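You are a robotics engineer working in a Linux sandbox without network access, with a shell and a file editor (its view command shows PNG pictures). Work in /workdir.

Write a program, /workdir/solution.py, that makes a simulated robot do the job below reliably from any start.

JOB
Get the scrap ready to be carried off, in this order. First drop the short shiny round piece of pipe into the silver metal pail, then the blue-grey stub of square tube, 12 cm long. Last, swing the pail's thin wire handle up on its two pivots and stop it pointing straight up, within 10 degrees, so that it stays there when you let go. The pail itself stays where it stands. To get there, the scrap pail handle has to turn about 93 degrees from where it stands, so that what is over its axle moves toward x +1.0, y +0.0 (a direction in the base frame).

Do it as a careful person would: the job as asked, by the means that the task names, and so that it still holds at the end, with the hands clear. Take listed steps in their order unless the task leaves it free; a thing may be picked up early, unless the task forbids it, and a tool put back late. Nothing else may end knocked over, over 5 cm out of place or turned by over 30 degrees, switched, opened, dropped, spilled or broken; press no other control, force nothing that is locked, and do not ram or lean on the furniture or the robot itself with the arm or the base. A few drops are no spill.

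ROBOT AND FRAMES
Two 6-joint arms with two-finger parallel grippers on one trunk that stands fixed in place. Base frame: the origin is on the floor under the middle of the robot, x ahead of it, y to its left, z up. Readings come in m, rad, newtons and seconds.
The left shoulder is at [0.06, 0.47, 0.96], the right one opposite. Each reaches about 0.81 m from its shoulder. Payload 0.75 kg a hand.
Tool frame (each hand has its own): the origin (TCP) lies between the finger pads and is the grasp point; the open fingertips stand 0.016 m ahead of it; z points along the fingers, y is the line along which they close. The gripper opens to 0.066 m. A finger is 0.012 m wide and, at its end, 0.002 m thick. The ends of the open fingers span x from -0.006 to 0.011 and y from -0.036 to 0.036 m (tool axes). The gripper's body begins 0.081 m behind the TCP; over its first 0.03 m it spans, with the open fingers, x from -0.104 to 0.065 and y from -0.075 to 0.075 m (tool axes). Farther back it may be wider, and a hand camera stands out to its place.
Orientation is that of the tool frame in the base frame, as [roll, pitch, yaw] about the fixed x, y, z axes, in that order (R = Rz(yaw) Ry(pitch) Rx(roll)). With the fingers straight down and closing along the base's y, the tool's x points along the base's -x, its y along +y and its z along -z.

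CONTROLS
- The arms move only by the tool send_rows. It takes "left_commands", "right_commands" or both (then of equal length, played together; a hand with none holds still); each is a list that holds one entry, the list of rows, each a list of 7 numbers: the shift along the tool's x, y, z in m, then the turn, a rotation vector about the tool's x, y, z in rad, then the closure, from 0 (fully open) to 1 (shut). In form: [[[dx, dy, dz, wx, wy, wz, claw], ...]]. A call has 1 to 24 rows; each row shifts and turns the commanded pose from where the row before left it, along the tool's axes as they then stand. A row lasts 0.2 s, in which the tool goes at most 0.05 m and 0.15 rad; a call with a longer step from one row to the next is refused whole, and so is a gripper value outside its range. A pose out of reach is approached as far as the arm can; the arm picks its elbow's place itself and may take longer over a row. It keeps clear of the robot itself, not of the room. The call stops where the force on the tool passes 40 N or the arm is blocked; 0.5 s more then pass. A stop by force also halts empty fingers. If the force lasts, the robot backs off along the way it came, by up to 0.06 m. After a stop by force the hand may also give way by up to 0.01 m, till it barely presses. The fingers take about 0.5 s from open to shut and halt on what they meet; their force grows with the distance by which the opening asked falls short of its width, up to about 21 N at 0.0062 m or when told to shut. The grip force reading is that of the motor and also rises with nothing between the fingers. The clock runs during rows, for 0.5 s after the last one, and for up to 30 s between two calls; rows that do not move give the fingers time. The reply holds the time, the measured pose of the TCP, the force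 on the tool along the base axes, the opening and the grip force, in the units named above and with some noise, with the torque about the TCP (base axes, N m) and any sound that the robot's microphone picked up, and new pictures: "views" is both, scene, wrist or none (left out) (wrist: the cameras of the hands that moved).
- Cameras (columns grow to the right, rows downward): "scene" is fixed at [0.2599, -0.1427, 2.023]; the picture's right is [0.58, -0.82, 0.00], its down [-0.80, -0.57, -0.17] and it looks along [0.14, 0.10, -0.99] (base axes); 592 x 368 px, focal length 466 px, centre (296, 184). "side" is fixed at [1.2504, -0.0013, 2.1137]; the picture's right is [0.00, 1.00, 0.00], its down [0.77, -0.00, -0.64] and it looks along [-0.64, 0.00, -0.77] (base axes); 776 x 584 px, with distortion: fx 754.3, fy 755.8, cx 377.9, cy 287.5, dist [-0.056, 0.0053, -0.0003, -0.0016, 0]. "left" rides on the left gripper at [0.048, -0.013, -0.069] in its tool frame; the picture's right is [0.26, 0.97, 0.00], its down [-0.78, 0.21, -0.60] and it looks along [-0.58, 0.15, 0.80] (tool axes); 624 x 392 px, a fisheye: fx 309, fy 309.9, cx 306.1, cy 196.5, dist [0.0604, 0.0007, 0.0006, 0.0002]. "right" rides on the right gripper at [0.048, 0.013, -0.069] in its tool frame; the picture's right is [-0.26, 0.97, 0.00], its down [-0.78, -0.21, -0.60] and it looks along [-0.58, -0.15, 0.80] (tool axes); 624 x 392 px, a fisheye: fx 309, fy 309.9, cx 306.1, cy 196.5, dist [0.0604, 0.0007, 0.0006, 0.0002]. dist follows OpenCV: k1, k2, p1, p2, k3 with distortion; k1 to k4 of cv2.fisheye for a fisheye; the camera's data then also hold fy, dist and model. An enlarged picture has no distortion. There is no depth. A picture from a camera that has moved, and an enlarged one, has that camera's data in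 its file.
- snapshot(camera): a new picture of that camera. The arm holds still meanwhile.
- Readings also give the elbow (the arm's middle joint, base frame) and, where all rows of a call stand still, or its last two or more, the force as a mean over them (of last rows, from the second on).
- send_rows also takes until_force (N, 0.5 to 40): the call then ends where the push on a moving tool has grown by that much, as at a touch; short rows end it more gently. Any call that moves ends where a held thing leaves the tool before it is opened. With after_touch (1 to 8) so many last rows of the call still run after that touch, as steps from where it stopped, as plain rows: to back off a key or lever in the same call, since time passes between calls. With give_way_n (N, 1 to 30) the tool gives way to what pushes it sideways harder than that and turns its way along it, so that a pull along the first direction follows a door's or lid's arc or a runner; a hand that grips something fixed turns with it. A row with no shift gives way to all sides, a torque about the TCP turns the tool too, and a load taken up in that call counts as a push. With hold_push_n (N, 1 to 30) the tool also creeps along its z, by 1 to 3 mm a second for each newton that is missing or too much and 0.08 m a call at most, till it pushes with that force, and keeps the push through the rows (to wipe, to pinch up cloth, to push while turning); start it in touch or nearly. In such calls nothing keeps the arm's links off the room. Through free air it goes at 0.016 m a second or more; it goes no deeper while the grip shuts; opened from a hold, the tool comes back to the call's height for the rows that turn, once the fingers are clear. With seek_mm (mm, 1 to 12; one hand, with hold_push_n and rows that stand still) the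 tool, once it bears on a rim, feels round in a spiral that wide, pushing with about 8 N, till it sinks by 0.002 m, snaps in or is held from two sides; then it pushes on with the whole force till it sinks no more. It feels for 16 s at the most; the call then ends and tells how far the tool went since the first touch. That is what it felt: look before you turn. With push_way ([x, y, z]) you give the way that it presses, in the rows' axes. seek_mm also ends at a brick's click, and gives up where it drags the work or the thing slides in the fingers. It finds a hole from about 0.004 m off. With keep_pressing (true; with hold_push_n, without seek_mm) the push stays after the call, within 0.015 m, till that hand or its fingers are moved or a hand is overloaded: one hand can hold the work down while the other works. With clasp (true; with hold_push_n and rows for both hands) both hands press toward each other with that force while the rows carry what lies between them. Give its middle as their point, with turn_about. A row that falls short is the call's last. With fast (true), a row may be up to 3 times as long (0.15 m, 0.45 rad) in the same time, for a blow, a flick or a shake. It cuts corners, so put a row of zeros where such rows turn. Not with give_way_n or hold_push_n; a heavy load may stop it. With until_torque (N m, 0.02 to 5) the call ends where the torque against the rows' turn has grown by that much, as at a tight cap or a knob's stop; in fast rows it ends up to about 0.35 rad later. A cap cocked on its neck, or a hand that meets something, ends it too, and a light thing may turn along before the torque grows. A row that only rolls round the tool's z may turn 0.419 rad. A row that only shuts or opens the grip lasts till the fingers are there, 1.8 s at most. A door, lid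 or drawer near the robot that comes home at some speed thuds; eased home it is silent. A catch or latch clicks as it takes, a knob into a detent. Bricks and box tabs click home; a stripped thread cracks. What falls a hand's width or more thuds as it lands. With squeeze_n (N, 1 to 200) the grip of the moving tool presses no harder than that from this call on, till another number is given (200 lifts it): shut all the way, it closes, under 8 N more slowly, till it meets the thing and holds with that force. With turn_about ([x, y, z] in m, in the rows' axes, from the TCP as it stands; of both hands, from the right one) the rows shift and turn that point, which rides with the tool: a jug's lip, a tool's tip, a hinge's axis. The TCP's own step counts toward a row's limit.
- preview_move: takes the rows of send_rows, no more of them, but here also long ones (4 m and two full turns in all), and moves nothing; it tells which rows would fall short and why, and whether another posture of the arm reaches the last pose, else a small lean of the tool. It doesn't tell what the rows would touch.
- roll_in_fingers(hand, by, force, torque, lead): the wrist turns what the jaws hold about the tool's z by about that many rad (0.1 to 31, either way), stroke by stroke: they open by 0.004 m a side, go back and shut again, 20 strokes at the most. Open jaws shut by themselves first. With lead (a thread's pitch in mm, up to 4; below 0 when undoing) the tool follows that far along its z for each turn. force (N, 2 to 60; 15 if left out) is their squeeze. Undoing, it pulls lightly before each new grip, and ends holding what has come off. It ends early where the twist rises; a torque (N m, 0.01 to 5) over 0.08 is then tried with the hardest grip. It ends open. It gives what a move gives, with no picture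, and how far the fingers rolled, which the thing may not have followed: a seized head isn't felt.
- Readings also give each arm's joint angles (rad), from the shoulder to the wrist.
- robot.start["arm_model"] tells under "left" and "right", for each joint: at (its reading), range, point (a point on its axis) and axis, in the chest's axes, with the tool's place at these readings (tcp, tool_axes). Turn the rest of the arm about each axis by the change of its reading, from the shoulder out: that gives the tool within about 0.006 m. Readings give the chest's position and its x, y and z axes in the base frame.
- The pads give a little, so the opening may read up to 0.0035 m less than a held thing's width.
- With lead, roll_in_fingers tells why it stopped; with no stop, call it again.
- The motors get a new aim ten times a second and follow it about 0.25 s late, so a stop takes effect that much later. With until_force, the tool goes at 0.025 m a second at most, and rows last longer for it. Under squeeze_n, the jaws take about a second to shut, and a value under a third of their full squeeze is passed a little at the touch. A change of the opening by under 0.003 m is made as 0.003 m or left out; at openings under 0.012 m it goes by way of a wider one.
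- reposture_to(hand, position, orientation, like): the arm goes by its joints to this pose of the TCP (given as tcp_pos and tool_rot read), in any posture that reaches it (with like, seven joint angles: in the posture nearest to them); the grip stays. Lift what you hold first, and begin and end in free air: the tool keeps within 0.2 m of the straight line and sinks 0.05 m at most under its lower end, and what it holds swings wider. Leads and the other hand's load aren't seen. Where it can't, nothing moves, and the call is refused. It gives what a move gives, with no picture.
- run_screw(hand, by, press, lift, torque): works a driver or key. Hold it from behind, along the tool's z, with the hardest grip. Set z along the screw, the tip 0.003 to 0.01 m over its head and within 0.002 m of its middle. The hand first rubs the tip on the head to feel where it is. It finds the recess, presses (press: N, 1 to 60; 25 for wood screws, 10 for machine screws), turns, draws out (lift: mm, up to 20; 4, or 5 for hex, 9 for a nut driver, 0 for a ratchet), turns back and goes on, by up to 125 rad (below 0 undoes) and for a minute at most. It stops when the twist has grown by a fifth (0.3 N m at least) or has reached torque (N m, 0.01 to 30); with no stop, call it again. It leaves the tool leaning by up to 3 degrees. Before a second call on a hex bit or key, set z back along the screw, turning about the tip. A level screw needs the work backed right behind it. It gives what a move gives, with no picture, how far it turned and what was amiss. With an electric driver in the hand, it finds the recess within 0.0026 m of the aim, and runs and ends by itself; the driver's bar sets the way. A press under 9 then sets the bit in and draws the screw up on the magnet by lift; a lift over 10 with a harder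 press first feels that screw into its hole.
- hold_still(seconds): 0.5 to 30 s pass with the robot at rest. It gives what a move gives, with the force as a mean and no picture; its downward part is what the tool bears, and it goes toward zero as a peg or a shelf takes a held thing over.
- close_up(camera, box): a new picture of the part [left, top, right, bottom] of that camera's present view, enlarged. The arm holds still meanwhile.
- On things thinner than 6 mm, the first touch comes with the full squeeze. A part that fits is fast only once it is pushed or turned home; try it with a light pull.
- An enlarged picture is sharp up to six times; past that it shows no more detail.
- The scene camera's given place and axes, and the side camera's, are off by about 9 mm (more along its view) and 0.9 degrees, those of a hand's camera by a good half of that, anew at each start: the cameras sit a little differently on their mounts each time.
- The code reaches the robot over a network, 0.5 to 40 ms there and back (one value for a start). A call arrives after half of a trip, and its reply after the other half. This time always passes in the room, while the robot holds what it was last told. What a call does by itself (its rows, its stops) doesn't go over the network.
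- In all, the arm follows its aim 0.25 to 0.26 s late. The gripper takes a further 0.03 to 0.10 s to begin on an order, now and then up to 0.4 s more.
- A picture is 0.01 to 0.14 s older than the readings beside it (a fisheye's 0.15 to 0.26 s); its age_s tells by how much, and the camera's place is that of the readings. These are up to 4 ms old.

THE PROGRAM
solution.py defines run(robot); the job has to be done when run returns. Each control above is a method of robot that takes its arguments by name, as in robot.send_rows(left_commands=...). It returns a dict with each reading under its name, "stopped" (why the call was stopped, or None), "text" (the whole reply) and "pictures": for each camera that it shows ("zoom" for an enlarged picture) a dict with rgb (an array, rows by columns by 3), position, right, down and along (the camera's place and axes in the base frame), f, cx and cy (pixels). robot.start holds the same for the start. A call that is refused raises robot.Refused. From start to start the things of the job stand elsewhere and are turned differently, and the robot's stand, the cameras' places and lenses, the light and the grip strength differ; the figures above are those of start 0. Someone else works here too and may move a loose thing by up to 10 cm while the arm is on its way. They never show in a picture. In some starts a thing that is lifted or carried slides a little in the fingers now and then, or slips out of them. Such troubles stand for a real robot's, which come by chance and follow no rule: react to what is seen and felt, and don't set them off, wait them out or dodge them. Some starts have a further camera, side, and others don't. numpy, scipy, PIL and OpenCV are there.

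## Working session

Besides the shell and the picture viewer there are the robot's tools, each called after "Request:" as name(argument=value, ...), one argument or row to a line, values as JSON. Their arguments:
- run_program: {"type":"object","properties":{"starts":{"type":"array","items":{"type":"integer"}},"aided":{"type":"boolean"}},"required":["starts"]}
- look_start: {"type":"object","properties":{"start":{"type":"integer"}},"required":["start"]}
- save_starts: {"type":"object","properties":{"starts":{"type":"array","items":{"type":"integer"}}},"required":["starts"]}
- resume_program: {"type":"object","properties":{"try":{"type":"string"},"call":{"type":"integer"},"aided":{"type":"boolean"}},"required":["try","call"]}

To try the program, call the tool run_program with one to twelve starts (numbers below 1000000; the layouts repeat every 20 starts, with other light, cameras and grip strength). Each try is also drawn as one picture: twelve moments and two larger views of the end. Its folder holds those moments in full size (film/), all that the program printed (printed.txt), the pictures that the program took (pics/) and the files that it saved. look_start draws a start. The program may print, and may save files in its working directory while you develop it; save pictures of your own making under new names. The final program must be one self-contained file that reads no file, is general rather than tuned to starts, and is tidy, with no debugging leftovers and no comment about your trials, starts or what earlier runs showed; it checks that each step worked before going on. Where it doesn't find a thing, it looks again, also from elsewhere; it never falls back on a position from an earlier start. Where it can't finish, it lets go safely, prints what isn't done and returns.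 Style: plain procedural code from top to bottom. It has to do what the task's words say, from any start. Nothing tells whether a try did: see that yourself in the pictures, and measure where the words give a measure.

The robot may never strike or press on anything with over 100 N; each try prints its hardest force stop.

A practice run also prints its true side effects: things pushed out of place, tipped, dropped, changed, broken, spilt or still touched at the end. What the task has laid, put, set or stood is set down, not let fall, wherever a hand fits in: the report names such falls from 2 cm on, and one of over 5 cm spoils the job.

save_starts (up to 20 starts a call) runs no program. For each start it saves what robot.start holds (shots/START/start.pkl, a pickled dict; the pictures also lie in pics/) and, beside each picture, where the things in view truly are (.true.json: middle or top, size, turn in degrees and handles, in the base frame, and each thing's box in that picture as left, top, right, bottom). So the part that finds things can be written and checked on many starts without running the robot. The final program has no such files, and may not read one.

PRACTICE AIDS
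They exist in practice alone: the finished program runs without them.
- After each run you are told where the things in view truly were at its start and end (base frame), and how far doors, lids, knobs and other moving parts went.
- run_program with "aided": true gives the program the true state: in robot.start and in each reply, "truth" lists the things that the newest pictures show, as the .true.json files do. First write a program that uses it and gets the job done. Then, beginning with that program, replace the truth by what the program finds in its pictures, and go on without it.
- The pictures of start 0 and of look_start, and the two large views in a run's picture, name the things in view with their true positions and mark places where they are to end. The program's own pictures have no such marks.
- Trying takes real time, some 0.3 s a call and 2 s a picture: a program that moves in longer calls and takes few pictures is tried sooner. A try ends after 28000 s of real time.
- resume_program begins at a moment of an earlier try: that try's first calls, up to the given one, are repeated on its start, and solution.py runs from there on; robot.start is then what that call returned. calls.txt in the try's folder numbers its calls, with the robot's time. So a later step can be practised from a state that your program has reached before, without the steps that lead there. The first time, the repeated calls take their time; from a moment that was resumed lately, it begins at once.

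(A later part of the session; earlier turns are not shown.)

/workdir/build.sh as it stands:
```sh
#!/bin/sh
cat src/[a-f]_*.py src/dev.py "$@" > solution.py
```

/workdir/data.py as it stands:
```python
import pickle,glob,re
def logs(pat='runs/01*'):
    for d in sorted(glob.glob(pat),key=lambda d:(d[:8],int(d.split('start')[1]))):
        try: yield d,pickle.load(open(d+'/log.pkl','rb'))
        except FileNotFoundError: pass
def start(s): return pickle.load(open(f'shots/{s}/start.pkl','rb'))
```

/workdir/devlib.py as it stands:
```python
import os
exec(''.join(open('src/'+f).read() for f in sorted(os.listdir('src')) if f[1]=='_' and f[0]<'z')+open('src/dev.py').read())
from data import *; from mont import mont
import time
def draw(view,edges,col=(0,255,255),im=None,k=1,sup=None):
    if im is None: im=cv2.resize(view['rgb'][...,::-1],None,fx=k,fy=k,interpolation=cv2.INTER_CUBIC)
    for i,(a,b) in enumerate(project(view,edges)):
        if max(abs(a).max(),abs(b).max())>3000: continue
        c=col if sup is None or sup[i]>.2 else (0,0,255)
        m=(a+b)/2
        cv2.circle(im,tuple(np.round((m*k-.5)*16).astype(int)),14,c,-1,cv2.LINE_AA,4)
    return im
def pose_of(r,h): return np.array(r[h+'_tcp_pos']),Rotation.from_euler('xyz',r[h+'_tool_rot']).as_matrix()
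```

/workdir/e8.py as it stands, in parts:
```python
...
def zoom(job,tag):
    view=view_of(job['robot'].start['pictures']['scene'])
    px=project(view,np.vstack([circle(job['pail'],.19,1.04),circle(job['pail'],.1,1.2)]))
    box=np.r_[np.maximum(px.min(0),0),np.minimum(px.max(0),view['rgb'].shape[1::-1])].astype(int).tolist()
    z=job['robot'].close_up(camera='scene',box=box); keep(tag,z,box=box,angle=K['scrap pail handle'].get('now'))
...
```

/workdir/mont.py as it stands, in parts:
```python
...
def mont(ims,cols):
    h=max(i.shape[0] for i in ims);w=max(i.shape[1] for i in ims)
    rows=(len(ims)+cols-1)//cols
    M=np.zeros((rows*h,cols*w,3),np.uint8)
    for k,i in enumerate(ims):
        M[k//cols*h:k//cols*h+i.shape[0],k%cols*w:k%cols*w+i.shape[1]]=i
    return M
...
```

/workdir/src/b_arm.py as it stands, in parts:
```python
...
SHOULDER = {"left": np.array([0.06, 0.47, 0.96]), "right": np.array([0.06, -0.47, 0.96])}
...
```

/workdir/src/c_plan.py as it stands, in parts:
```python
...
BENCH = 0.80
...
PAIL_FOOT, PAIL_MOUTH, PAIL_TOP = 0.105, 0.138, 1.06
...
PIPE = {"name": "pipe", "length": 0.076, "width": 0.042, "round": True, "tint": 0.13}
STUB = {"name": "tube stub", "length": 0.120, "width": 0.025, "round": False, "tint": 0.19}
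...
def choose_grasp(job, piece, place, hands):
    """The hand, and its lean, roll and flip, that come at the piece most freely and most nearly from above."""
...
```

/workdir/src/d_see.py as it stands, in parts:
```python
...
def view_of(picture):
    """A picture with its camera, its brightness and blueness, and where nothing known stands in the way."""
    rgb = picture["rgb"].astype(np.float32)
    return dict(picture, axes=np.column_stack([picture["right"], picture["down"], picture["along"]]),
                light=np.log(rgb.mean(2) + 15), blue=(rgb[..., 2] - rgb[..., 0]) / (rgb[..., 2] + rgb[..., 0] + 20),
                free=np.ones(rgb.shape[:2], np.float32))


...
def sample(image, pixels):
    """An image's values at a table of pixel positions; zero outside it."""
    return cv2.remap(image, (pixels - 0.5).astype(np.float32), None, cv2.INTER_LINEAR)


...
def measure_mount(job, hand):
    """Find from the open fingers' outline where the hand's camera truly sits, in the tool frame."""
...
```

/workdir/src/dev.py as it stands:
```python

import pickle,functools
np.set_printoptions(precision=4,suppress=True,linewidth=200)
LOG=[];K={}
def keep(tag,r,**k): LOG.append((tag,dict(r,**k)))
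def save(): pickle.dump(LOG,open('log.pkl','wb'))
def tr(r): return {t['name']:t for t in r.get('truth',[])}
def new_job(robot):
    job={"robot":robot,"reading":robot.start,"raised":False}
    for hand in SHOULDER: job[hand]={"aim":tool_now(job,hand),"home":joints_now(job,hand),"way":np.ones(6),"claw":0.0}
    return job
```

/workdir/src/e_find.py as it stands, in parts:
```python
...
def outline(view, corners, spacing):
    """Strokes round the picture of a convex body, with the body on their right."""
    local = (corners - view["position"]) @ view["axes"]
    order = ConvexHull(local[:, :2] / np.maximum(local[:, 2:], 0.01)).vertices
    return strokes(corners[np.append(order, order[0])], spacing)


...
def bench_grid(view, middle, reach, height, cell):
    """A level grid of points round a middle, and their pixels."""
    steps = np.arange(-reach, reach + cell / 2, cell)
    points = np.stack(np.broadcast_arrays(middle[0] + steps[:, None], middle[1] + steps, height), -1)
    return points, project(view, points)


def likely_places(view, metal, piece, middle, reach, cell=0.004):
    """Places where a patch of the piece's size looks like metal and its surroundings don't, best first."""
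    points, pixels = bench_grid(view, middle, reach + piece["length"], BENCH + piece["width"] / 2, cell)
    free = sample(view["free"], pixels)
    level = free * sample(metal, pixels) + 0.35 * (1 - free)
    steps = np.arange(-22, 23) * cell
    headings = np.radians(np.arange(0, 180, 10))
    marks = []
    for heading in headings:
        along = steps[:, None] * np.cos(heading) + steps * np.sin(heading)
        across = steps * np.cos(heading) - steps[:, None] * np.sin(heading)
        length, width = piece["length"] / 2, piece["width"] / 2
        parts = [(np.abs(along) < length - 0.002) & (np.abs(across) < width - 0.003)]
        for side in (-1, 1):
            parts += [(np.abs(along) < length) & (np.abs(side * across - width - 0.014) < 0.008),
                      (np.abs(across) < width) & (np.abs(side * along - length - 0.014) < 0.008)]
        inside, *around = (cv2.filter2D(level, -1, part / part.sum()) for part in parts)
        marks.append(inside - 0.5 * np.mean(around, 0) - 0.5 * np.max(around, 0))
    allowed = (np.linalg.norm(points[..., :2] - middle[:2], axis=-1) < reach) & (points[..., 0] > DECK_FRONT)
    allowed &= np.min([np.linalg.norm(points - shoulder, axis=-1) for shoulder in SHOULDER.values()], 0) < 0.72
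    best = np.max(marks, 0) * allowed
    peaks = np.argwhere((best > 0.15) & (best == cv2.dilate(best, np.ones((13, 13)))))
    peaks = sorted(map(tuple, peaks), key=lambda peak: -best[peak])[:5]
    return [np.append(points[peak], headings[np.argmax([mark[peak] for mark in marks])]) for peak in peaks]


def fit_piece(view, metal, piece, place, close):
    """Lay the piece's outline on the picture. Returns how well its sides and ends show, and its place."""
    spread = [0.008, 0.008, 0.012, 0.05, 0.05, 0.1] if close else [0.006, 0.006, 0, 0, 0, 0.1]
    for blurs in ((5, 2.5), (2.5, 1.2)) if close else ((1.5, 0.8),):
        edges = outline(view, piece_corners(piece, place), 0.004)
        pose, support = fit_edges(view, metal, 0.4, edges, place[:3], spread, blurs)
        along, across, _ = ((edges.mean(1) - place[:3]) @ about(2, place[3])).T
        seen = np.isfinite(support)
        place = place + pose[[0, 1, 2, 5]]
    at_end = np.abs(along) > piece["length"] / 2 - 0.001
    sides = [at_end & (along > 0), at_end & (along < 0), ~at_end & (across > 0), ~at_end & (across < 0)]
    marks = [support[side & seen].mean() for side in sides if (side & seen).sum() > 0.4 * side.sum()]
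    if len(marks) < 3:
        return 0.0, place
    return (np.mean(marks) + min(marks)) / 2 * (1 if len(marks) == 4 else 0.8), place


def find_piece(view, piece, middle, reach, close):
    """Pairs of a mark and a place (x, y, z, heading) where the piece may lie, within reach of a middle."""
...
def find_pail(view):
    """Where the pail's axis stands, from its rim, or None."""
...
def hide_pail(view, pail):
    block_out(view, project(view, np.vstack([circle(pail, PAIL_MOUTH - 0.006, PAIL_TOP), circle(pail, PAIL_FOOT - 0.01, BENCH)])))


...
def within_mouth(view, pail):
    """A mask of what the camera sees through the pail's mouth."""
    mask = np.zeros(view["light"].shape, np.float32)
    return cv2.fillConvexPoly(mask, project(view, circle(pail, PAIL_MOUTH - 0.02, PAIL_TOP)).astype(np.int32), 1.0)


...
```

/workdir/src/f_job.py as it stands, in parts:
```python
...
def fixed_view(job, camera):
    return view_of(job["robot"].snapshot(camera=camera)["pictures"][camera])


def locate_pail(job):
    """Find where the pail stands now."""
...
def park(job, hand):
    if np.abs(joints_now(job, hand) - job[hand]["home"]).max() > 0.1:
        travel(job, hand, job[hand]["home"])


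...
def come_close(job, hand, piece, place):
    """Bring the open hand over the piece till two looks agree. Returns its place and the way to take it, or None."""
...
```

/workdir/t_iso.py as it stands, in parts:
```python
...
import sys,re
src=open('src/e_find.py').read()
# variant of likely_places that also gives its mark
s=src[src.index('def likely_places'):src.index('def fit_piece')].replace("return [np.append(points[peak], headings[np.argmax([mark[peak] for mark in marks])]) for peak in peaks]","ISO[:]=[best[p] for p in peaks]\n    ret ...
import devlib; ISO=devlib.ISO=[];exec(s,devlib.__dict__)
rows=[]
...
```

View /workdir/v/m0.png

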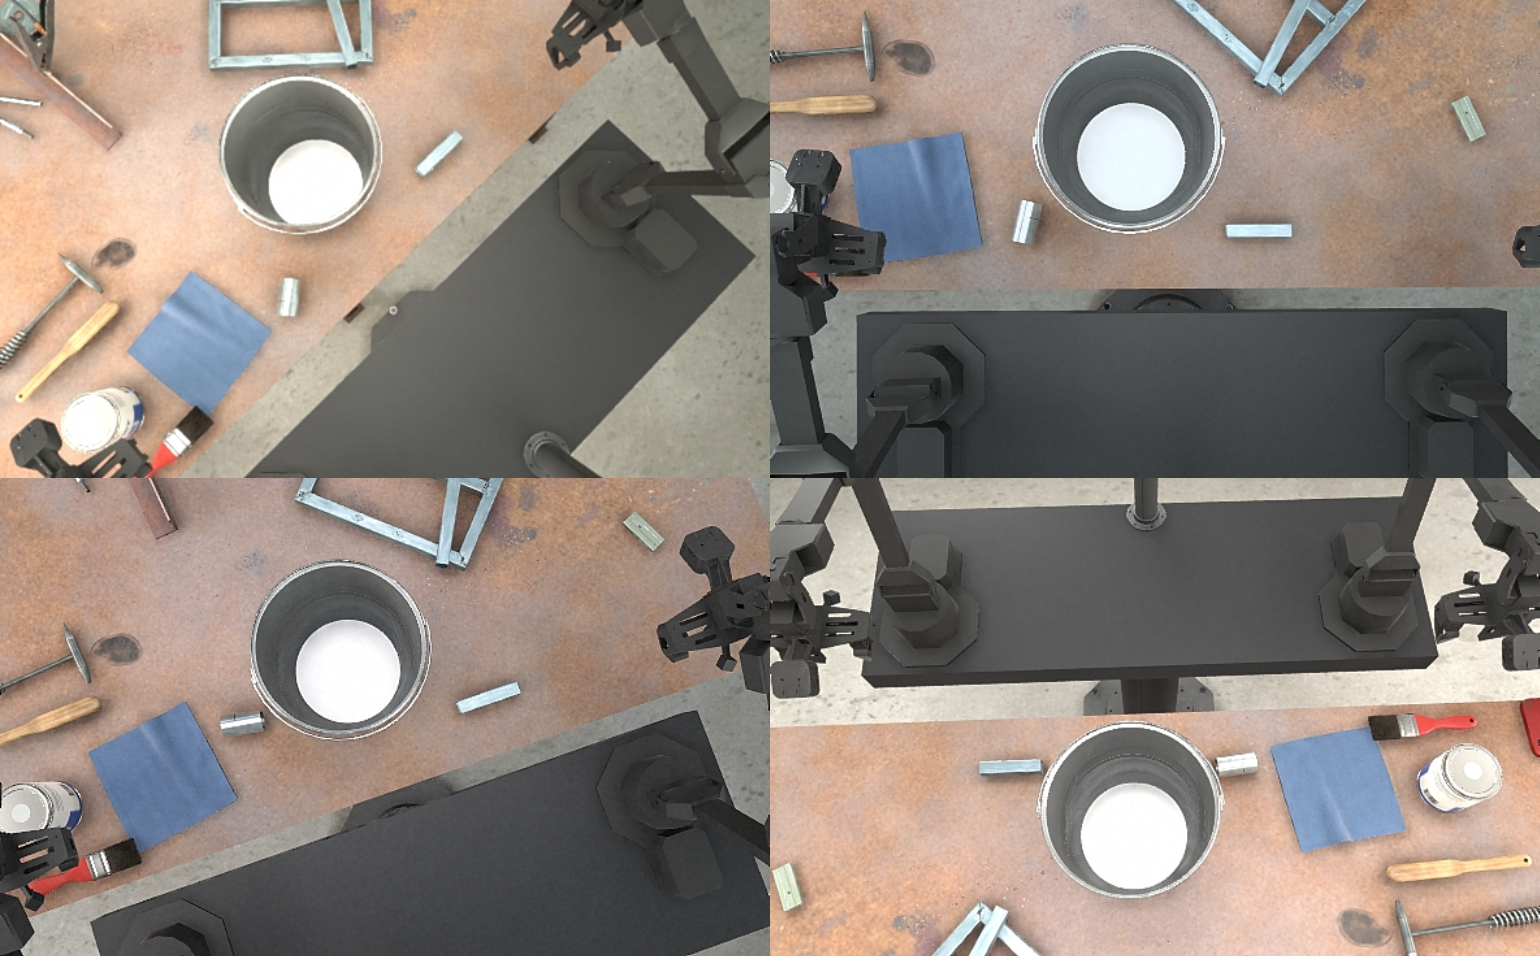

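```bash
cd /workdir && cat > e9.py <<'EOF'
def run(robot):
    job=new_job(robot); keep('start',robot.start)
    for hand in SHOULDER: measure_mount(job,hand)
    locate_pail(job)
    try:
        v=fixed_view(job,'scene'); hide_pail(v,job['pail'])
        F=sorted(find_piece(v,STUB,job['pail'],.55,False),key=lambda f:-f[0])
        for m,place in [f for f in F[1:] if f[0]>.3][:2]:
            print('false candidate %.2f'%m,place)
            try:
                hand=choose_grasp(job,STUB,place,list(SHOULDER))[0]
                print('  ->',come_close(job,hand,STUB,place))
                park(job,hand)
            except Trouble as t: print('  ',t)
        m,place=F[0]
        print('stub as pipe')
        hand=choose_grasp(job,PIPE,place,list(SHOULDER))[0]
        print('  ->',come_close(job,hand,PIPE,place+[0,0,.008,0])); park(job,hand)
    finally: save()
EOF
./build.sh trace.py e9.py
```

```text
(no output)
```

Request:
run_program(
  starts=[56,15,12,58,59,25],
)

```text
start 56: the program ran to its end; ended at 45 s after 15 calls; force stops 0; side effects: none; picture: runs/016_start56/film.png
truly, at the start (base frame, m): pipe offcut middle [0.378, 0.157, 0.821], turned 130.0 degrees; scrap pail middle [0.52, -0.05, 0.93], turned -90.0 degrees; marked tube stub middle [0.38, -0.29, 0.812], turned -90.0 degrees; scrap pail handle middle [0.427, -0.05, 1.035], turned to 93.0 degrees (shut 93.0, open -93.0); lid middle [0.45, 0.57, 0.919], turned -90.0 degrees; paint brush middle [0.32, 0.55, 0.808], turned -88.0 degrees; primer tin middle [0.45, 0.57, 0.858], turned -90.0 degrees; rag middle [0.442, 0.356, 0.804], its own corners [[0.317, 0.447, 0.802], [0.353, 0.231, 0.804], [0.568, 0.269, 0.803], [0.534, 0.479, 0.803]], 100% lying open
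truly, at the end (base frame, m): pipe offcut middle [0.378, 0.157, 0.821], turned 130.0 degrees; scrap pail middle [0.52, -0.05, 0.93], turned -90.0 degrees; marked tube stub middle [0.38, -0.29, 0.812], turned -90.0 degrees; scrap pail handle middle [0.427, -0.05, 1.035], turned to 93.0 degrees (shut 93.0, open -93.0); lid middle [0.45, 0.57, 0.919], turned -90.0 degrees; paint brush middle [0.32, 0.55, 0.808], turned -88.0 degrees; primer tin middle [0.45, 0.57, 0.858], turned -90.0 degrees; rag middle [0.442, 0.356, 0.804], its own corners [[0.317, 0.447, 0.802], [0.353, 0.231, 0.804], [0.568, 0.269, 0.803], [0.534, 0.479, 0.803]], 100% lying open
truly, parts that move: scrap pail handle turns from 93 (shut) to -93 (open) degrees: 93 at the start, 93 to 93 on the way, 93 at the end
    tube stub far 0.59 [ 390 -295  812] 91 | 0.46 [ 723 -386  812] 140
false candidate 0.46 [ 0.7229 -0.3856  0.8125  2.4366]
    tube stub close 0.27 [ 755 -414  833] 141
    tube stub close 0.30 [ 690 -301  832] 49
  -> None
false candidate 0.39 [ 0.7318 -0.3275  0.8125  2.6468]
    tube stub close 0.37 [ 707 -310  844] 155
    tube stub close 0.39 [ 696 -365  835] 139 | 0.34 [ 770 -435  803] 139
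  -> None
stub as pipe
    pipe close 0.35 [ 392 -300  711] 94 | 0.33 [ 385 -210  720] 95
    pipe close 0.39 [ 394 -301  691] 94 | 0.39 [ 394 -300  690] 94
  -> None

start 15: the program ran to its end; ended at 20 s after 8 calls; force stops 0; side effects: none; picture: runs/016_start15/film.png
truly, at the start (base frame, m): pipe offcut middle [0.346, 0.294, 0.821], turned -13.0 degrees; scrap pail middle [0.47, 0.1, 0.93], turned -90.0 degrees; marked tube stub middle [0.33, -0.14, 0.812], turned -90.0 degrees; scrap pail handle middle [0.377, 0.1, 1.035], turned to 93.0 degrees (shut 93.0, open -93.0); lid middle [0.4, 0.72, 0.919], turned -90.0 degrees; rag middle [0.392, 0.506, 0.804], its own corners [[0.267, 0.597, 0.802], [0.303, 0.381, 0.804], [0.518, 0.419, 0.803], [0.484, 0.629, 0.803]], 100% lying open; primer tin middle [0.4, 0.72, 0.858], turned -90.0 degrees; paint brush middle [0.27, 0.7, 0.808], turned -88.0 degrees; flat tube offcut middle [0.543, -0.546, 0.805], turned -155.0 degrees
truly, at the end (base frame, m): pipe offcut middle [0.346, 0.294, 0.821], turned -13.0 degrees; scrap pail middle [0.47, 0.1, 0.93], turned -90.0 degrees; marked tube stub middle [0.33, -0.14, 0.812], turned -90.0 degrees; scrap pail handle middle [0.377, 0.1, 1.035], turned to 93.0 degrees (shut 93.0, open -93.0); lid middle [0.4, 0.72, 0.919], turned -90.0 degrees; rag middle [0.392, 0.506, 0.804], its own corners [[0.267, 0.597, 0.802], [0.303, 0.381, 0.804], [0.518, 0.419, 0.803], [0.484, 0.629, 0.803]], 100% lying open; primer tin middle [0.4, 0.72, 0.858], turned -90.0 degrees; paint brush middle [0.27, 0.7, 0.808], turned -88.0 degrees; flat tube offcut middle [0.543, -0.546, 0.805], turned -155.0 degrees
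truly, parts that move: scrap pail handle turns from 93 (shut) to -93 (open) degrees: 93 at the start, 93 to 93 on the way, 93 at the end
    tube stub far 0.62 [ 337 -143  812] 90 | 0.45 [ 645 -219  812] 138
false candidate 0.45 [ 0.6448 -0.2195  0.8125  2.4123]
    tube stub close 0.44 [ 642 -204  816] 138 | 0.31 [ 657 -154  837] 152
   no hand can get at the tube stub
false candidate 0.42 [ 0.6651 -0.1741  0.8125  2.6521]
   no hand can get at the tube stub
stub as pipe
    pipe close 0.36 [ 337 -127  722] 88 | 0.33 [339 -32 735] 88
    pipe close 0.37 [ 341 -117  703] 88 | 0.34 [343 -31 725] 89
  -> None

start 12: the program ran to its end; ended at 58 s after 18 calls; force stops 0; side effects: none; picture: runs/016_start12/film.png
truly, at the start (base frame, m): pipe offcut middle [0.437, 0.223, 0.821], turned 81.0 degrees; scrap pail middle [0.47, 0.0, 0.93], turned -90.0 degrees; marked tube stub middle [0.33, -0.24, 0.812], turned -90.0 degrees; scrap pail handle middle [0.377, 0.0, 1.035], turned to 93.0 degrees (shut 93.0, open -93.0); lid middle [0.4, 0.62, 0.919], turned -90.0 degrees; primer tin middle [0.4, 0.62, 0.858], turned -90.0 degrees; rag middle [0.392, 0.406, 0.804], its own corners [[0.267, 0.497, 0.802], [0.303, 0.281, 0.804], [0.518, 0.319, 0.803], [0.484, 0.529, 0.803]], 100% lying open; paint brush middle [0.27, 0.6, 0.808], turned -88.0 degrees; wire brush middle [0.56, 0.6, 0.82], turned -87.0 degrees
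truly, at the end (base frame, m): pipe offcut middle [0.437, 0.223, 0.821], turned 81.0 degrees; scrap pail middle [0.47, 0.0, 0.93], turned -90.0 degrees; marked tube stub middle [0.33, -0.24, 0.812], turned -90.0 degrees; scrap pail handle middle [0.377, 0.0, 1.035], turned to 93.0 degrees (shut 93.0, open -93.0); lid middle [0.4, 0.62, 0.919], turned -90.0 degrees; primer tin middle [0.4, 0.62, 0.858], turned -90.0 degrees; rag middle [0.392, 0.406, 0.804], its own corners [[0.267, 0.497, 0.802], [0.303, 0.281, 0.804], [0.518, 0.319, 0.803], [0.484, 0.529, 0.803]], 100% lying open; paint brush middle [0.27, 0.6, 0.808], turned -88.0 degrees; wire brush middle [0.56, 0.6, 0.82], turned -87.0 degrees
truly, parts that move: scrap pail handle turns from 93 (shut) to -93 (open) degrees: 93 at the start, 93 to 93 on the way, 93 at the end
    tube stub far 0.60 [ 314 -226  812] 89 | 0.45 [ 620 -306  812] 137
false candidate 0.45 [ 0.6201 -0.3061  0.8125  2.3989]
    tube stub close 0.33 [ 660 -271  831] 150
    tube stub close 0.24 [ 730 -312  852] 151
  -> None
false candidate 0.41 [ 0.6471 -0.2636  0.8125  2.6393]
    tube stub close 0.39 [ 633 -313  800] 138 | 0.34 [ 636 -244  817] 47
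    tube stub close 0.43 [ 656 -266  840] 151 | 0.41 [ 637 -314  811] 137
    tube stub close 0.40 [ 635 -312  806] 138 | 0.33 [ 635 -244  812] 47
    tube stub close 0.40 [ 636 -313  807] 137
    tube stub close 0.43 [ 638 -312  814] 136
    tube stub close 0.23 [ 638 -252  810] 47
    tube stub close 0.43 [ 638 -317  821] 137
    tube stub close 0.19 [ 723 -392  821] 137
   the tube stub does not lie still
stub as pipe
    pipe close 0.37 [ 338 -232  716] 89 | 0.32 [ 335 -331  729] 89
    pipe close 0.37 [ 340 -242  693] 89 | 0.33 [ 337 -334  715] 88
  -> None

start 58: the program ran to its end; ended at 47 s after 16 calls; force stops 0; side effects: none; picture: runs/016_start58/film.png
truly, at the start (base frame, m): pipe offcut middle [0.377, 0.2, 0.821], turned 115.0 degrees; scrap pail middle [0.47, 0.0, 0.93], turned -90.0 degrees; marked tube stub middle [0.33, -0.24, 0.812], turned -90.0 degrees; scrap pail handle middle [0.377, 0.0, 1.035], turned to 93.0 degrees (shut 93.0, open -93.0); lid middle [0.4, 0.62, 0.919], turned -90.0 degrees; primer tin middle [0.4, 0.62, 0.858], turned -90.0 degrees; rag middle [0.392, 0.406, 0.804], its own corners [[0.267, 0.497, 0.802], [0.303, 0.281, 0.804], [0.518, 0.319, 0.803], [0.484, 0.529, 0.803]], 100% lying open; paint brush middle [0.27, 0.6, 0.808], turned -88.0 degrees; wire brush middle [0.56, 0.6, 0.82], turned -87.0 degrees
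truly, at the end (base frame, m): pipe offcut middle [0.377, 0.2, 0.821], turned 115.0 degrees; scrap pail middle [0.47, 0.0, 0.93], turned -90.0 degrees; marked tube stub middle [0.33, -0.24, 0.812], turned -90.0 degrees; scrap pail handle middle [0.377, 0.0, 1.035], turned to 93.0 degrees (shut 93.0, open -93.0); lid middle [0.4, 0.62, 0.919], turned -90.0 degrees; primer tin middle [0.4, 0.62, 0.858], turned -90.0 degrees; rag middle [0.392, 0.406, 0.804], its own corners [[0.267, 0.497, 0.802], [0.303, 0.281, 0.804], [0.518, 0.319, 0.803], [0.484, 0.529, 0.803]], 100% lying open; paint brush middle [0.27, 0.6, 0.808], turned -88.0 degrees; wire brush middle [0.56, 0.6, 0.82], turned -87.0 degrees
truly, parts that move: scrap pail handle turns from 93 (shut) to -93 (open) degrees: 93 at the start, 93 to 93 on the way, 93 at the end
    tube stub far 0.62 [ 343 -243  812] 89 | 0.44 [ 652 -325  812] 138
false candidate 0.44 [ 0.6516 -0.3246  0.8125  2.4072]
    tube stub close 0.44 [ 636 -312  812] 137 | 0.37 [ 748 -416  829] 137
    tube stub close 0.41 [ 637 -314  811] 138
    tube stub close 0.41 [ 635 -311  814] 137
    tube stub close 0.27 [ 671 -343  812] 138
  -> None
false candidate 0.41 [ 0.7069 -0.3747  0.8125  2.4204]
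    tube stub close 0.41 [ 760 -421  817] 138 | 0.39 [ 694 -362  824] 138
    tube stub close 0.40 [ 762 -420  822] 138 | 0.37 [ 645 -315  835] 138
  -> None
stub as pipe
    pipe close 0.36 [ 333 -228  717] 89 | 0.33 [ 335 -135  732] 89
    pipe close 0.37 [ 336 -218  702] 89 | 0.34 [ 338 -134  726] 89
  -> None

start 59: the program ran to its end; ended at 12 s after 5 calls; force stops 0; side effects: none; picture: runs/016_start59/film.png
truly, at the start (base frame, m): pipe offcut middle [0.339, 0.161, 0.821], turned -83.0 degrees; scrap pail middle [0.52, 0.05, 0.93], turned -90.0 degrees; marked tube stub middle [0.38, -0.19, 0.812], turned -90.0 degrees; scrap pail handle middle [0.427, 0.05, 1.035], turned to 93.0 degrees (shut 93.0, open -93.0); lid middle [0.45, 0.67, 0.919], turned -90.0 degrees; rag middle [0.442, 0.456, 0.804], its own corners [[0.317, 0.547, 0.802], [0.353, 0.331, 0.804], [0.568, 0.369, 0.803], [0.534, 0.579, 0.803]], 100% lying open; paint brush middle [0.32, 0.65, 0.808], turned -88.0 degrees; primer tin middle [0.45, 0.67, 0.858], turned -90.0 degrees
truly, at the end (base frame, m): pipe offcut middle [0.339, 0.161, 0.821], turned -83.0 degrees; scrap pail middle [0.52, 0.05, 0.93], turned -90.0 degrees; marked tube stub middle [0.38, -0.19, 0.812], turned -90.0 degrees; scrap pail handle middle [0.427, 0.05, 1.035], turned to 93.0 degrees (shut 93.0, open -93.0); lid middle [0.45, 0.67, 0.919], turned -90.0 degrees; rag middle [0.442, 0.456, 0.804], its own corners [[0.317, 0.547, 0.802], [0.353, 0.331, 0.804], [0.568, 0.369, 0.803], [0.534, 0.579, 0.803]], 100% lying open; paint brush middle [0.32, 0.65, 0.808], turned -88.0 degrees; primer tin middle [0.45, 0.67, 0.858], turned -90.0 degrees
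truly, parts that move: scrap pail handle turns from 93 (shut) to -93 (open) degrees: 93 at the start, 93 to 93 on the way, 93 at the end
    tube stub far 0.60 [ 390 -171  812] 89 | 0.43 [ 699 -250  812] 139
false candidate 0.43 [ 0.6993 -0.2499  0.8125  2.4192]
   no hand can get at the tube stub
false candidate 0.40 [ 0.7203 -0.2059  0.8125  2.6556]
   no hand can get at the tube stub
stub as pipe
    pipe close 0.35 [ 394 -203  715] 91 | 0.33 [ 391 -104  719] 92
    pipe close 0.37 [ 397 -196  692] 91 | 0.34 [ 395 -107  708] 92
  -> None

start 25: the program ran to its end; ended at 28 s after 10 calls; force stops 0; side effects: none; picture: runs/016_start25/film.png
truly, at the start (base frame, m): pipe offcut middle [0.317, 0.198, 0.821], turned 100.0 degrees; scrap pail middle [0.52, 0.05, 0.93], turned -90.0 degrees; marked tube stub middle [0.38, -0.19, 0.812], turned -90.0 degrees; scrap pail handle middle [0.427, 0.05, 1.035], turned to 93.0 degrees (shut 93.0, open -93.0); lid middle [0.45, 0.67, 0.919], turned -90.0 degrees; rag middle [0.442, 0.456, 0.804], its own corners [[0.317, 0.547, 0.802], [0.353, 0.331, 0.804], [0.568, 0.369, 0.803], [0.534, 0.579, 0.803]], 100% lying open; paint brush middle [0.32, 0.65, 0.808], turned -88.0 degrees; primer tin middle [0.45, 0.67, 0.858], turned -90.0 degrees
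truly, at the end (base frame, m): pipe offcut middle [0.317, 0.198, 0.821], turned 100.0 degrees; scrap pail middle [0.52, 0.05, 0.93], turned -90.0 degrees; marked tube stub middle [0.38, -0.19, 0.812], turned -90.0 degrees; scrap pail handle middle [0.427, 0.05, 1.035], turned to 93.0 degrees (shut 93.0, open -93.0); lid middle [0.45, 0.67, 0.919], turned -90.0 degrees; rag middle [0.442, 0.456, 0.804], its own corners [[0.317, 0.547, 0.802], [0.353, 0.331, 0.804], [0.568, 0.369, 0.803], [0.534, 0.579, 0.803]], 100% lying open; paint brush middle [0.32, 0.65, 0.808], turned -88.0 degrees; primer tin middle [0.45, 0.67, 0.858], turned -90.0 degrees
truly, parts that move: scrap pail handle turns from 93 (shut) to -93 (open) degrees: 93 at the start, 93 to 93 on the way, 93 at the end
    tube stub far 0.60 [ 376 -228  812] 89 | 0.44 [ 688 -307  812] 138
false candidate 0.44 [ 0.6882 -0.3068  0.8125  2.4134]
    tube stub close 0.40 [ 682 -265  816] 137
    tube stub close 0.40 [ 683 -260  820] 138 | 0.32 [ 699 -208  830] 151
  -> None
false candidate 0.39 [ 0.7409 -0.3544  0.8125  2.4229]
   no hand can get at the tube stub
stub as pipe
    pipe close 0.37 [ 387 -162  725] 88 | 0.37 [388 -80 750] 87
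    pipe close 0.38 [ 385 -151  716] 88 | 0.38 [386 -82 749] 87
  -> None
```

```bash
cd /workdir && cat > t_close.py <<'EOF'
from devlib import *
import devlib
src=open('src/e_find.py').read()
s=src[src.index('def likely_places'):src.index('def fit_piece')].replace("return [np.append(points[peak], headings[np.argmax([mark[peak] for mark in marks])]) for peak in peaks]","ISO[:]=[best[p] for p in peaks]\n    return [np.append(points[peak], headings[np.argmax([mark[peak] for mark in marks])]) for peak in peaks]")
ISO=devlib.ISO=[];exec(s,devlib.__dict__)
for pat in('runs/01[34]*','runs/016*'):
  out={'pipe':[],'tube stub':[]}
  for d,L in logs(pat):
    for t,r in L:
        if t!='piece' or not r['close']: continue
        v=view_of(r['view']); v.update({k:r['view'][k] for k in('position','axes')},free=r['view']['free'].astype(np.float32))
        F=find_piece(v,r['piece'],r['middle'],r['reach'],True)
        if not F: continue
        i=np.argmax([f[0] for f in F]); out[r['piece']['name']].append('%.2f/%.2f/%d'%(F[i][0],ISO[i],F[i][1][2]*1000))
  for k in out: print(pat,k,' '.join(sorted(out[k])))
EOF
time python3 t_close.py
```

```text
runs/01[34]* pipe 0.41/0.39/820 0.45/0.54/820 0.48/0.55/820 0.49/0.60/819 0.50/0.61/819 0.50/0.75/818 0.51/0.68/817 0.52/0.67/820 0.53/0.48/819 0.53/0.62/821 0.53/0.77/819 0.54/0.86/817 0.55/0.76/816 0.56/0.65/818 0.56/0.67/824 0.56/0.74/818 0.56/0.75/816 0.56/0.92/816 0.57/0.53/822 0.57/0.71/818 0.57/0.90/822 0.57/0.91/817 0.58/0.60/823 0.58/0.73/816 0.59/0.64/823 0.59/0.67/822 0.59/0.76/815 0.59/0.85/815 0.59/0.85/818 0.59/0.88/821 0.59/0.91/823 0.60/0.54/824 0.60/0.56/822 0.61/0.67/814 0.61/0.92/821 0.61/0.92/822 0.61/0.97/822 0.62/0.65/827 0.62/0.73/821 0.62/0.76/822 0.64/0.68/827
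runs/01[34]* tube stub 0.55/0.94/804 0.57/0.82/810 0.58/0.81/806 0.58/0.81/811 0.59/0.75/815 0.59/0.79/810 0.59/0.79/812 0.59/0.82/811 0.59/0.82/813 0.59/0.85/811 0.59/0.86/808 0.59/0.88/808 0.59/0.91/801 0.60/0.78/810 0.60/0.79/811 0.60/0.81/812 0.60/0.82/812 0.60/0.82/813 0.60/0.86/811 0.60/0.86/814 0.60/0.88/812 0.60/0.90/810 0.61/0.77/812 0.61/0.83/810 0.61/0.83/813 0.61/0.88/809 0.61/0.92/807 0.62/0.73/812 0.62/0.82/812 0.62/0.92/805 0.63/0.86/811 0.63/0.87/813 0.64/0.76/813 0.64/0.89/809
runs/016* pipe 0.35/0.48/714 0.35/0.49/711 0.36/0.43/721 0.36/0.45/716 0.37/0.42/693 0.37/0.42/715 0.37/0.43/701 0.37/0.45/691 0.37/0.45/725 0.37/0.48/703 0.38/0.46/716 0.39/0.49/690
runs/016* tube stub 0.19/0.42/821 0.23/0.36/809 0.24/0.35/852 0.27/0.47/811 0.27/0.54/832 0.30/0.44/831 0.33/0.36/830 0.37/0.49/843 0.39/0.45/834 0.39/0.60/799 0.40/0.29/821 0.40/0.39/820 0.40/0.43/816 0.40/0.47/806 0.40/0.52/806 0.41/0.27/817 0.41/0.51/811 0.41/0.53/814 0.43/0.52/821 0.43/0.56/840 0.43/0.58/813 0.44/0.42/811 0.44/0.58/816
real	0m35.766s
user	0m33.516s
sys	0m2.409s
```

```bash
cd /workdir && ls runs/014_start107/pics | tr '\n' ' '; cat runs/014_start107/pics/*zoom.json | head -c 600; cat > t_f1.py <<'EOF'
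from devlib import *
import json,glob
def zooms(d):
    for f in sorted(glob.glob(d+'/pics/*zoom.png')):
        j=json.load(open(f[:-3]+'json')); j={k:np.array(v) if isinstance(v,list) else v for k,v in j.items()}
        j['rgb']=cv2.imread(f)[...,::-1]; yield view_of(j)
Z={}
for d in sorted(glob.glob('runs/01[34]_*')):
    Z[d]=[]
    for v in zooms(d):
        pail=find_pail(v)
        points,pixels=bench_grid(v,pail,PAIL_FOOT,BENCH+.015,.002)
        Z[d].append((sample(cv2.GaussianBlur(v['rgb'].astype(np.float32),(0,0),1.0),pixels),sample(within_mouth(v,pail),pixels),np.linalg.norm(points[...,:2]-pail,axis=-1)))
pickle.dump(Z,open('floors.pkl','wb'))
ims=[np.hstack([z[0] for z in Z[d][-6:-2]]).astype(np.uint8)[...,::-1] for d in Z]
cv2.imwrite('v/m0.png',mont(ims,3))
EOF
python3 t_f1.py
```

```text
000_left.json 000_left.png 000_right.json 000_right.png 000_scene.json 000_scene.png 000_side.json 000_side.png 001_scene.json 001_scene.png 002_zoom.json 002_zoom.png 003_scene.json 003_scene.png 004_left.json 004_left.png 005_left.json 005_left.png 011_scene.json 011_scene.png 013_scene.json 013_scene.png 018_zoom.json 018_zoom.png 019_zoom.json 019_zoom.png 020_scene.json 020_scene.png 021_right.json 021_right.png 023_right.json 023_right.png 028_scene.json 028_scene.png 032_scene.json 032_scene.png 038_zoom.json 038_zoom.png 039_scene.json 039_scene.png 040_side.json 040_side.png 041_left.json 041_left.png 042_left.json 042_left.png 044_scene.json 044_scene.png 046_right.json 046_right.png 047_right.json 047_right.png 049_scene.json 049_scene.png 050_right.json 050_right.png 052_scene.json 052_scene.png 055_right.json 055_right.png 056_scene.json 056_scene.png 059_scene.json 059_scene.png 062_right.json 062_right.png 063_right.json 063_right.png 064_right.json 064_right.png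 066_right.json 066_right.png 078_zoom.json 078_zoom.png 083_zoom.json 083_zoom.png {"position": [0.4231, -0.3478, 1.9833], "right": [1.0, -0.0022, 0.0], "down": [-0.0021, -0.9619, -0.2734], "along": [0.0006, 0.2734, -0.9619], "f": 984.3, "cx": 150.0, "cy": 208.3, "age_s": 0.019}{"position": [0.4231, -0.3478, 1.9833], "right": [1.0, -0.0022, 0.0], "down": [-0.0021, -0.9619, -0.2734], "along": [0.0006, 0.2734, -0.9619], "f": 984.3, "cx": 150.0, "cy": 208.3, "age_s": 0.023}{"position": [0.4231, -0.3478, 1.9833], "right": [1.0, -0.0022, 0.0], "down": [-0.0021, -0.9619, -0.2734], "along": [0.0006, 0.2734, -0.9619], "f": 984.3, "cx": 149.0, "cy": 208.3, "age_s": 0.033}{"position":
```

View /workdir/v/m0.png

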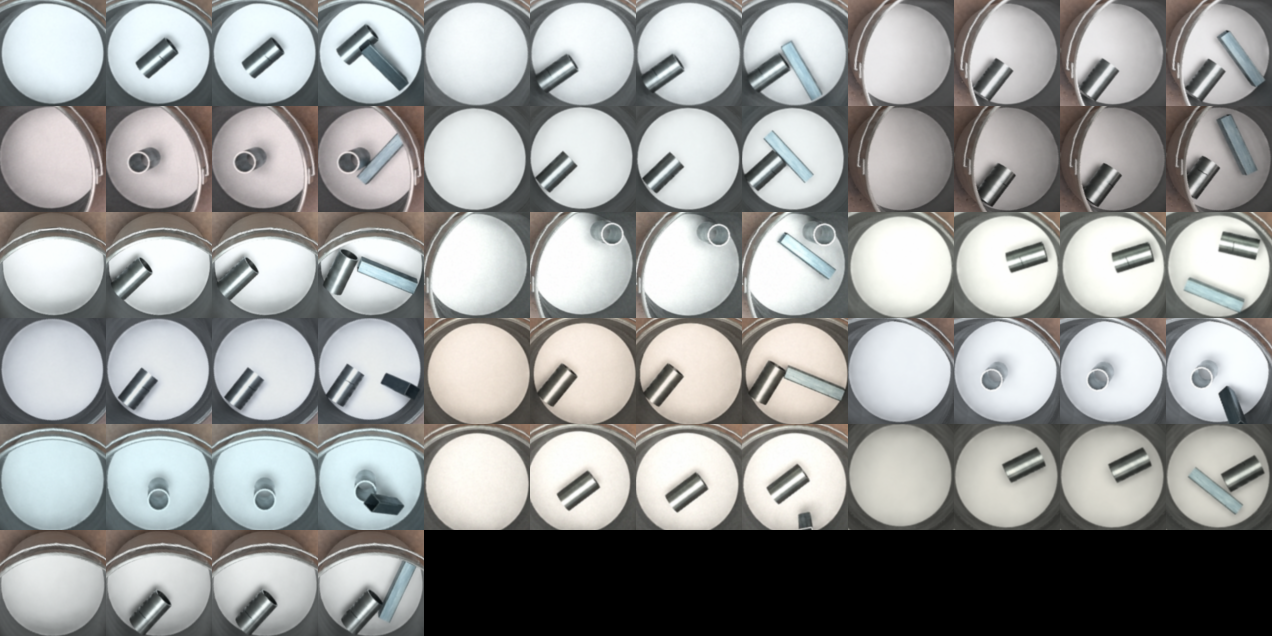

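```bash
cd /workdir && cat runs/013_start102/printed.txt | cut -c1-220 | head -24; python3 - <<'EOF'
import pickle,numpy as np,cv2
Z=pickle.load(open('floors.pkl','rb'))
def ch(a,b,thr):
    A,B=np.log(a[0][...,0]+15),np.log(b[0][...,0]+15); ins=(a[2]<.105)
    c=(B-A)*ins; c=np.abs(c-np.median(c[ins]))*ins>thr
    return cv2.morphologyEx(c.astype(np.uint8),cv2.MORPH_OPEN,np.ones((4,4))).sum()*4
for thr in(.08,.12):
  print(thr)
  for k,(i,j) in dict(pipe=(-6,-5),same=(-5,-4),stub=(-4,-3)).items(): print(' ',k,[int(ch(Z[d][i],Z[d][j],thr)) for d in Z])
  d='runs/013_start102'; print('  empty',ch(Z[d][0],Z[d][1],thr))
EOF
```

```text
    pipe far 0.53 [365 314 821] 135
    pipe close 0.58 [358 313 823] 136
    pipe close 0.57 [356 312 823] 136
    left shut 0.0413 t 12 F [-10.4, 4.2, 2.9]
    STOP stopped in row 1 (left hand): the held thing left the tool; the commanded pose is now the  at [0.3569 0.3164 0.8868] q [-0.45 -0.    2.2  -0.06  0.78  0.35]
pipe: the left arm stopped: stopped in row 1 (left hand): the held thing left the tool; the commanded pose is now the measured one
    floor 0 mm2
    pipe far 0.56 [376 317 821] 138
    pipe close 0.59 [368 317 824] 136
    pipe close 0.60 [409 260 823] 128
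    pipe close 0.61 [407 265 822] 129
    pipe close 0.61 [405 266 822] 129
    left shut 0.0413 t 44 F [-1.0, 0.6, 5.3]
    floor 3548 mm2
done: drop the pipe into the pail
    tube stub far 0.53 [ 393 -139  812] 90 | 0.35 [ 699 -214  812] 137
    tube stub close 0.61 [ 379 -135  809] 92
    tube stub close 0.61 [ 379 -136  810] 91
    right shut 0.0242 t 73 F [-8.3, -9.3, 2.8]
    floor 3544 mm2
done: drop the tube stub into the pail
    tips [223.   20.1  19.4] min 0.62
    tips [186.2   2.   17.7] min 0.66
    tips [160.6   1.7  17.8] min 0.64
0.08
  pipe [4312, 4360, 3904, 3828, 3528, 4088, 4732, 3840, 4124, 4136, 4372, 3272, 3348, 6956, 4236, 5220]
  same [0, 0, 0, 0, 1244, 0, 0, 348, 0, 0, 0, 0, 0, 5884, 0, 0]
  stub [9616, 5776, 5228, 4880, 7688, 11180, 10040, 3380, 10932, 8628, 8196, 4784, 6152, 7520, 10876, 4868]
  empty 0
0.12
  pipe [3932, 3980, 3652, 3308, 3232, 3836, 4416, 2896, 3672, 3812, 3900, 2680, 2820, 6240, 3696, 4752]
  same [0, 0, 0, 0, 756, 0, 0, 96, 0, 0, 0, 0, 0, 4524, 0, 0]
  stub [8684, 4720, 4592, 4044, 7080, 10484, 9240, 2448, 9960, 7920, 7048, 4284, 5268, 6488, 9768, 4580]
  empty 0
```

```bash
cd /workdir && python3 - <<'EOF'
import pickle,numpy as np,cv2
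Z=pickle.load(open('floors.pkl','rb'))
ims=[]
for d in ('runs/014_start113','runs/014_start104'):
    z=Z[d]; print(d,len(z),[np.median(x[0][...,0][x[2]<.105]).round() for x in z])
    ims.append(np.hstack([x[0] for x in z[:6]]).astype(np.uint8)[...,::-1])
    D=[np.log(b[0][...,0]+15)-np.log(a[0][...,0]+15) for a,b in zip(z[:5],z[1:6])]
    ims.append(cv2.cvtColor(np.clip(128+400*np.hstack([0*D[0]]+D),0,255).astype(np.uint8),cv2.COLOR_GRAY2BGR))
cv2.imwrite('v/m0.png',cv2.resize(np.vstack(ims),None,fx=1.5,fy=1.5))
EOF
grep floor runs/014_start113/printed.txt
```

```text
runs/014_start113 6 [np.float32(243.0), np.float32(244.0), np.float32(245.0), np.float32(245.0), np.float32(197.0), np.float32(247.0)]
runs/014_start104 6 [np.float32(225.0), np.float32(223.0), np.float32(224.0), np.float32(218.0), np.float32(214.0), np.float32(219.0)]
    floor 5752 mm2
    floor 6236 mm2
```

View /workdir/v/m0.png

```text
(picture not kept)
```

```bash
cd /workdir && cat > t_f2.py <<'EOF'
from devlib import *
import json,glob
def zooms(d):
    for f in sorted(glob.glob(d+'/pics/*zoom.png')):
        j=json.load(open(f[:-3]+'json')); j={k:np.array(v) if isinstance(v,list) else v for k,v in j.items()}
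        j['rgb']=cv2.imread(f)[...,::-1]; yield view_of(j)
V={d:[(v,find_pail(v)) for v in list(zooms(d))[-6:-2]] for d in sorted(glob.glob('runs/01[34]_*'))}
def bare(view,pail,lo,hi,R):
    points,pixels=bench_grid(view,pail,R,BENCH+.015,.002)
    inside=np.linalg.norm(points[...,:2]-pail,axis=-1)<R
    red=sample(cv2.GaussianBlur(np.log(view['rgb'][...,0].astype(np.float32)+15),(0,0),1.0),pixels)[inside]
    return np.interp(red-np.percentile(red,80),[lo,hi],[0,1]).sum()*4
for lo,hi,R in((-.2,-.1,.115),(-.16,-.08,.115),(-.25,-.1,.115),(-.2,-.1,.105)):
    A=np.array([[bare(v,p,lo,hi,R) for v,p in V[d]] for d in V]); D=-np.diff(A,axis=1).astype(int)
    print(lo,hi,R,'area',A[:,0].min().round(),A[:,0].max().round())
    for k,n in enumerate(('pipe','same','stub')): print('  ',n,D[:,k])
EOF
python3 t_f2.py
```

```text
-0.2 -0.1 0.115 area 16915.0 29911.0
   pipe [3217 2987  489 1744 2875 -533 2785  564 3376 2646 3048 1428 1049 1767 2941 2802]
   same [  28    2  -37  -39 -162   18  -19    8 -107  122 -188   28   15  -47   20   21]
   stub [3264 3348 1878 1557 2116 3056 1994 1535 4700 1269 3554 2487 2469 1250 1638 2913]
-0.16 -0.08 0.115 area 15141.0 28074.0
   pipe [3253 2874  317 1882 2538 -557 2541  519 3581 2542 2768 1557 1105 1510 2667 2631]
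   same [  26   38  -49 -121 -236   19  -15  -10 -126  129 -172  -20    5 -113   -7   18]
   stub [3123 3114 1720 1616 1914 2967 2010 1571 4732 1223 3468 2296 2296 1203 1424 2839]
-0.25 -0.1 0.115 area 18315.0 30395.0
   pipe [3162 3018  673 1603 2922 -392 2893  603 3258 2673 3129 1377 1074 1961 2909 2882]
   same [  -5   23  -81  -21 -134   18   -8   42  -79  142 -184   48   13  -46   34   20]
   stub [3343 3365 1948 1354 1850 2894 1784 1432 4492 1345 3369 2550 2497 1234 1451 2860]
-0.2 -0.1 0.105 area 15437.0 29704.0
   pipe [3332 3018 1021 1877 2885  277 2853  565 3383 2677 3013 1481 1230 2174 3079 2955]
   same [  32    4   26  -17 -229   96  -49  -15 -103  127 -130   51   10 -320  -75  -24]
   stub [3314 3410 1820 1951 2179 2784 2615 1621 4722 1304 3619 2633 2510 1259 1693 3665]
```

```bash
cd /workdir && cat >> t_f2.py <<'EOF'
print('net')
def fl(view,pail,R):
    points,pixels=bench_grid(view,pail,R,BENCH+.015,.002)
    inside=np.linalg.norm(points[...,:2]-pail,axis=-1)<R
    return sample(cv2.GaussianBlur(np.log(view['rgb'][...,0].astype(np.float32)+15),(0,0),1.0),pixels)[inside]
for same in(0,1):
  for thr,R in((.12,.105),(.08,.105)):
    D=[]
    for d in V:
        row=[]
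        for (a,p),(b,q) in zip(V[d],V[d][1:]):
            c=fl(a,p,R)-fl(b,p if same else q,R); c-=np.median(c)
            row.append(4*((c>thr).sum()-(c<-thr).sum()))
        D.append(row)
    D=np.array(D); print(same,thr,R)
    for k,n in enumerate(('pipe','same','stub')): print('  ',n,D[:,k])
print([ (np.abs(np.array([p for v,p in V[d]])-V[d][0][1]).max()*1000).round(1) for d in V])
EOF
python3 t_f2.py | sed -n '/net/,$p'
```

```text
net
0 0.12 0.105
   pipe [4068 4036 3832 3044 3008 3636 4476 2904 3532 4012 4092 2820 2988 3684 3196 4576]
   same [  56  120   32  176 -528  180 -140 -136   -8  112   -8   60    0 -256   24    0]
   stub [4356 4528 4676 3320 3736 5228 4892 3096 4964 2352 3956 3920 4856 1272 4372 4924]
0 0.08 0.105
   pipe [4376 4404 3960 2992 3272 3696 4720 2900 3852 4316 4408 3144 3464 4016 3576 4868]
   same [  80  120   48  344 -496  188 -356  140   16   80    4  164  -16 -432   24    0]
   stub [4700 4800 4864 3552 3820 5520 5500 3724 5212 2448 4604 3916 5424 1448 4928 5344]
1 0.12 0.105
   pipe [4056 4028 3812 3304 3300 3684 4480 3200 3772 3892 4424 2812 2992 3800 3768 4596]
   same [  96  116   16  -36  -52  140 -140   96    8  -32 -128   72    0  -12   24    0]
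   stub [4360 4484 4792 3416 3584 5120 4752 2568 4988 1984 4404 3824 4880 1712 4372 4960]
1 0.08 0.105
   pipe [4384 4476 3936 3528 3552 3740 4636 3616 4144 4112 4988 3212 3460 4192 4164 4912]
   same [  68  132   32 -108 -140  208 -376   96   24   -4 -128  236    0  -52   24    0]
   stub [4724 4656 5004 3504 3668 5520 5440 3144 5412 1964 5232 3684 5436 2016 4928 5344]
[np.float64(0.1), np.float64(0.6), np.float64(0.2), np.float64(1.8), np.float64(3.3), np.float64(0.9), np.float64(1.0), np.float64(2.2), np.float64(1.9), np.float64(1.7), np.float64(1.5), np.float64(0.4), np.float64(0.2), np.float64(9.0), np.float64(2.3), np.float64(0.6)]
```

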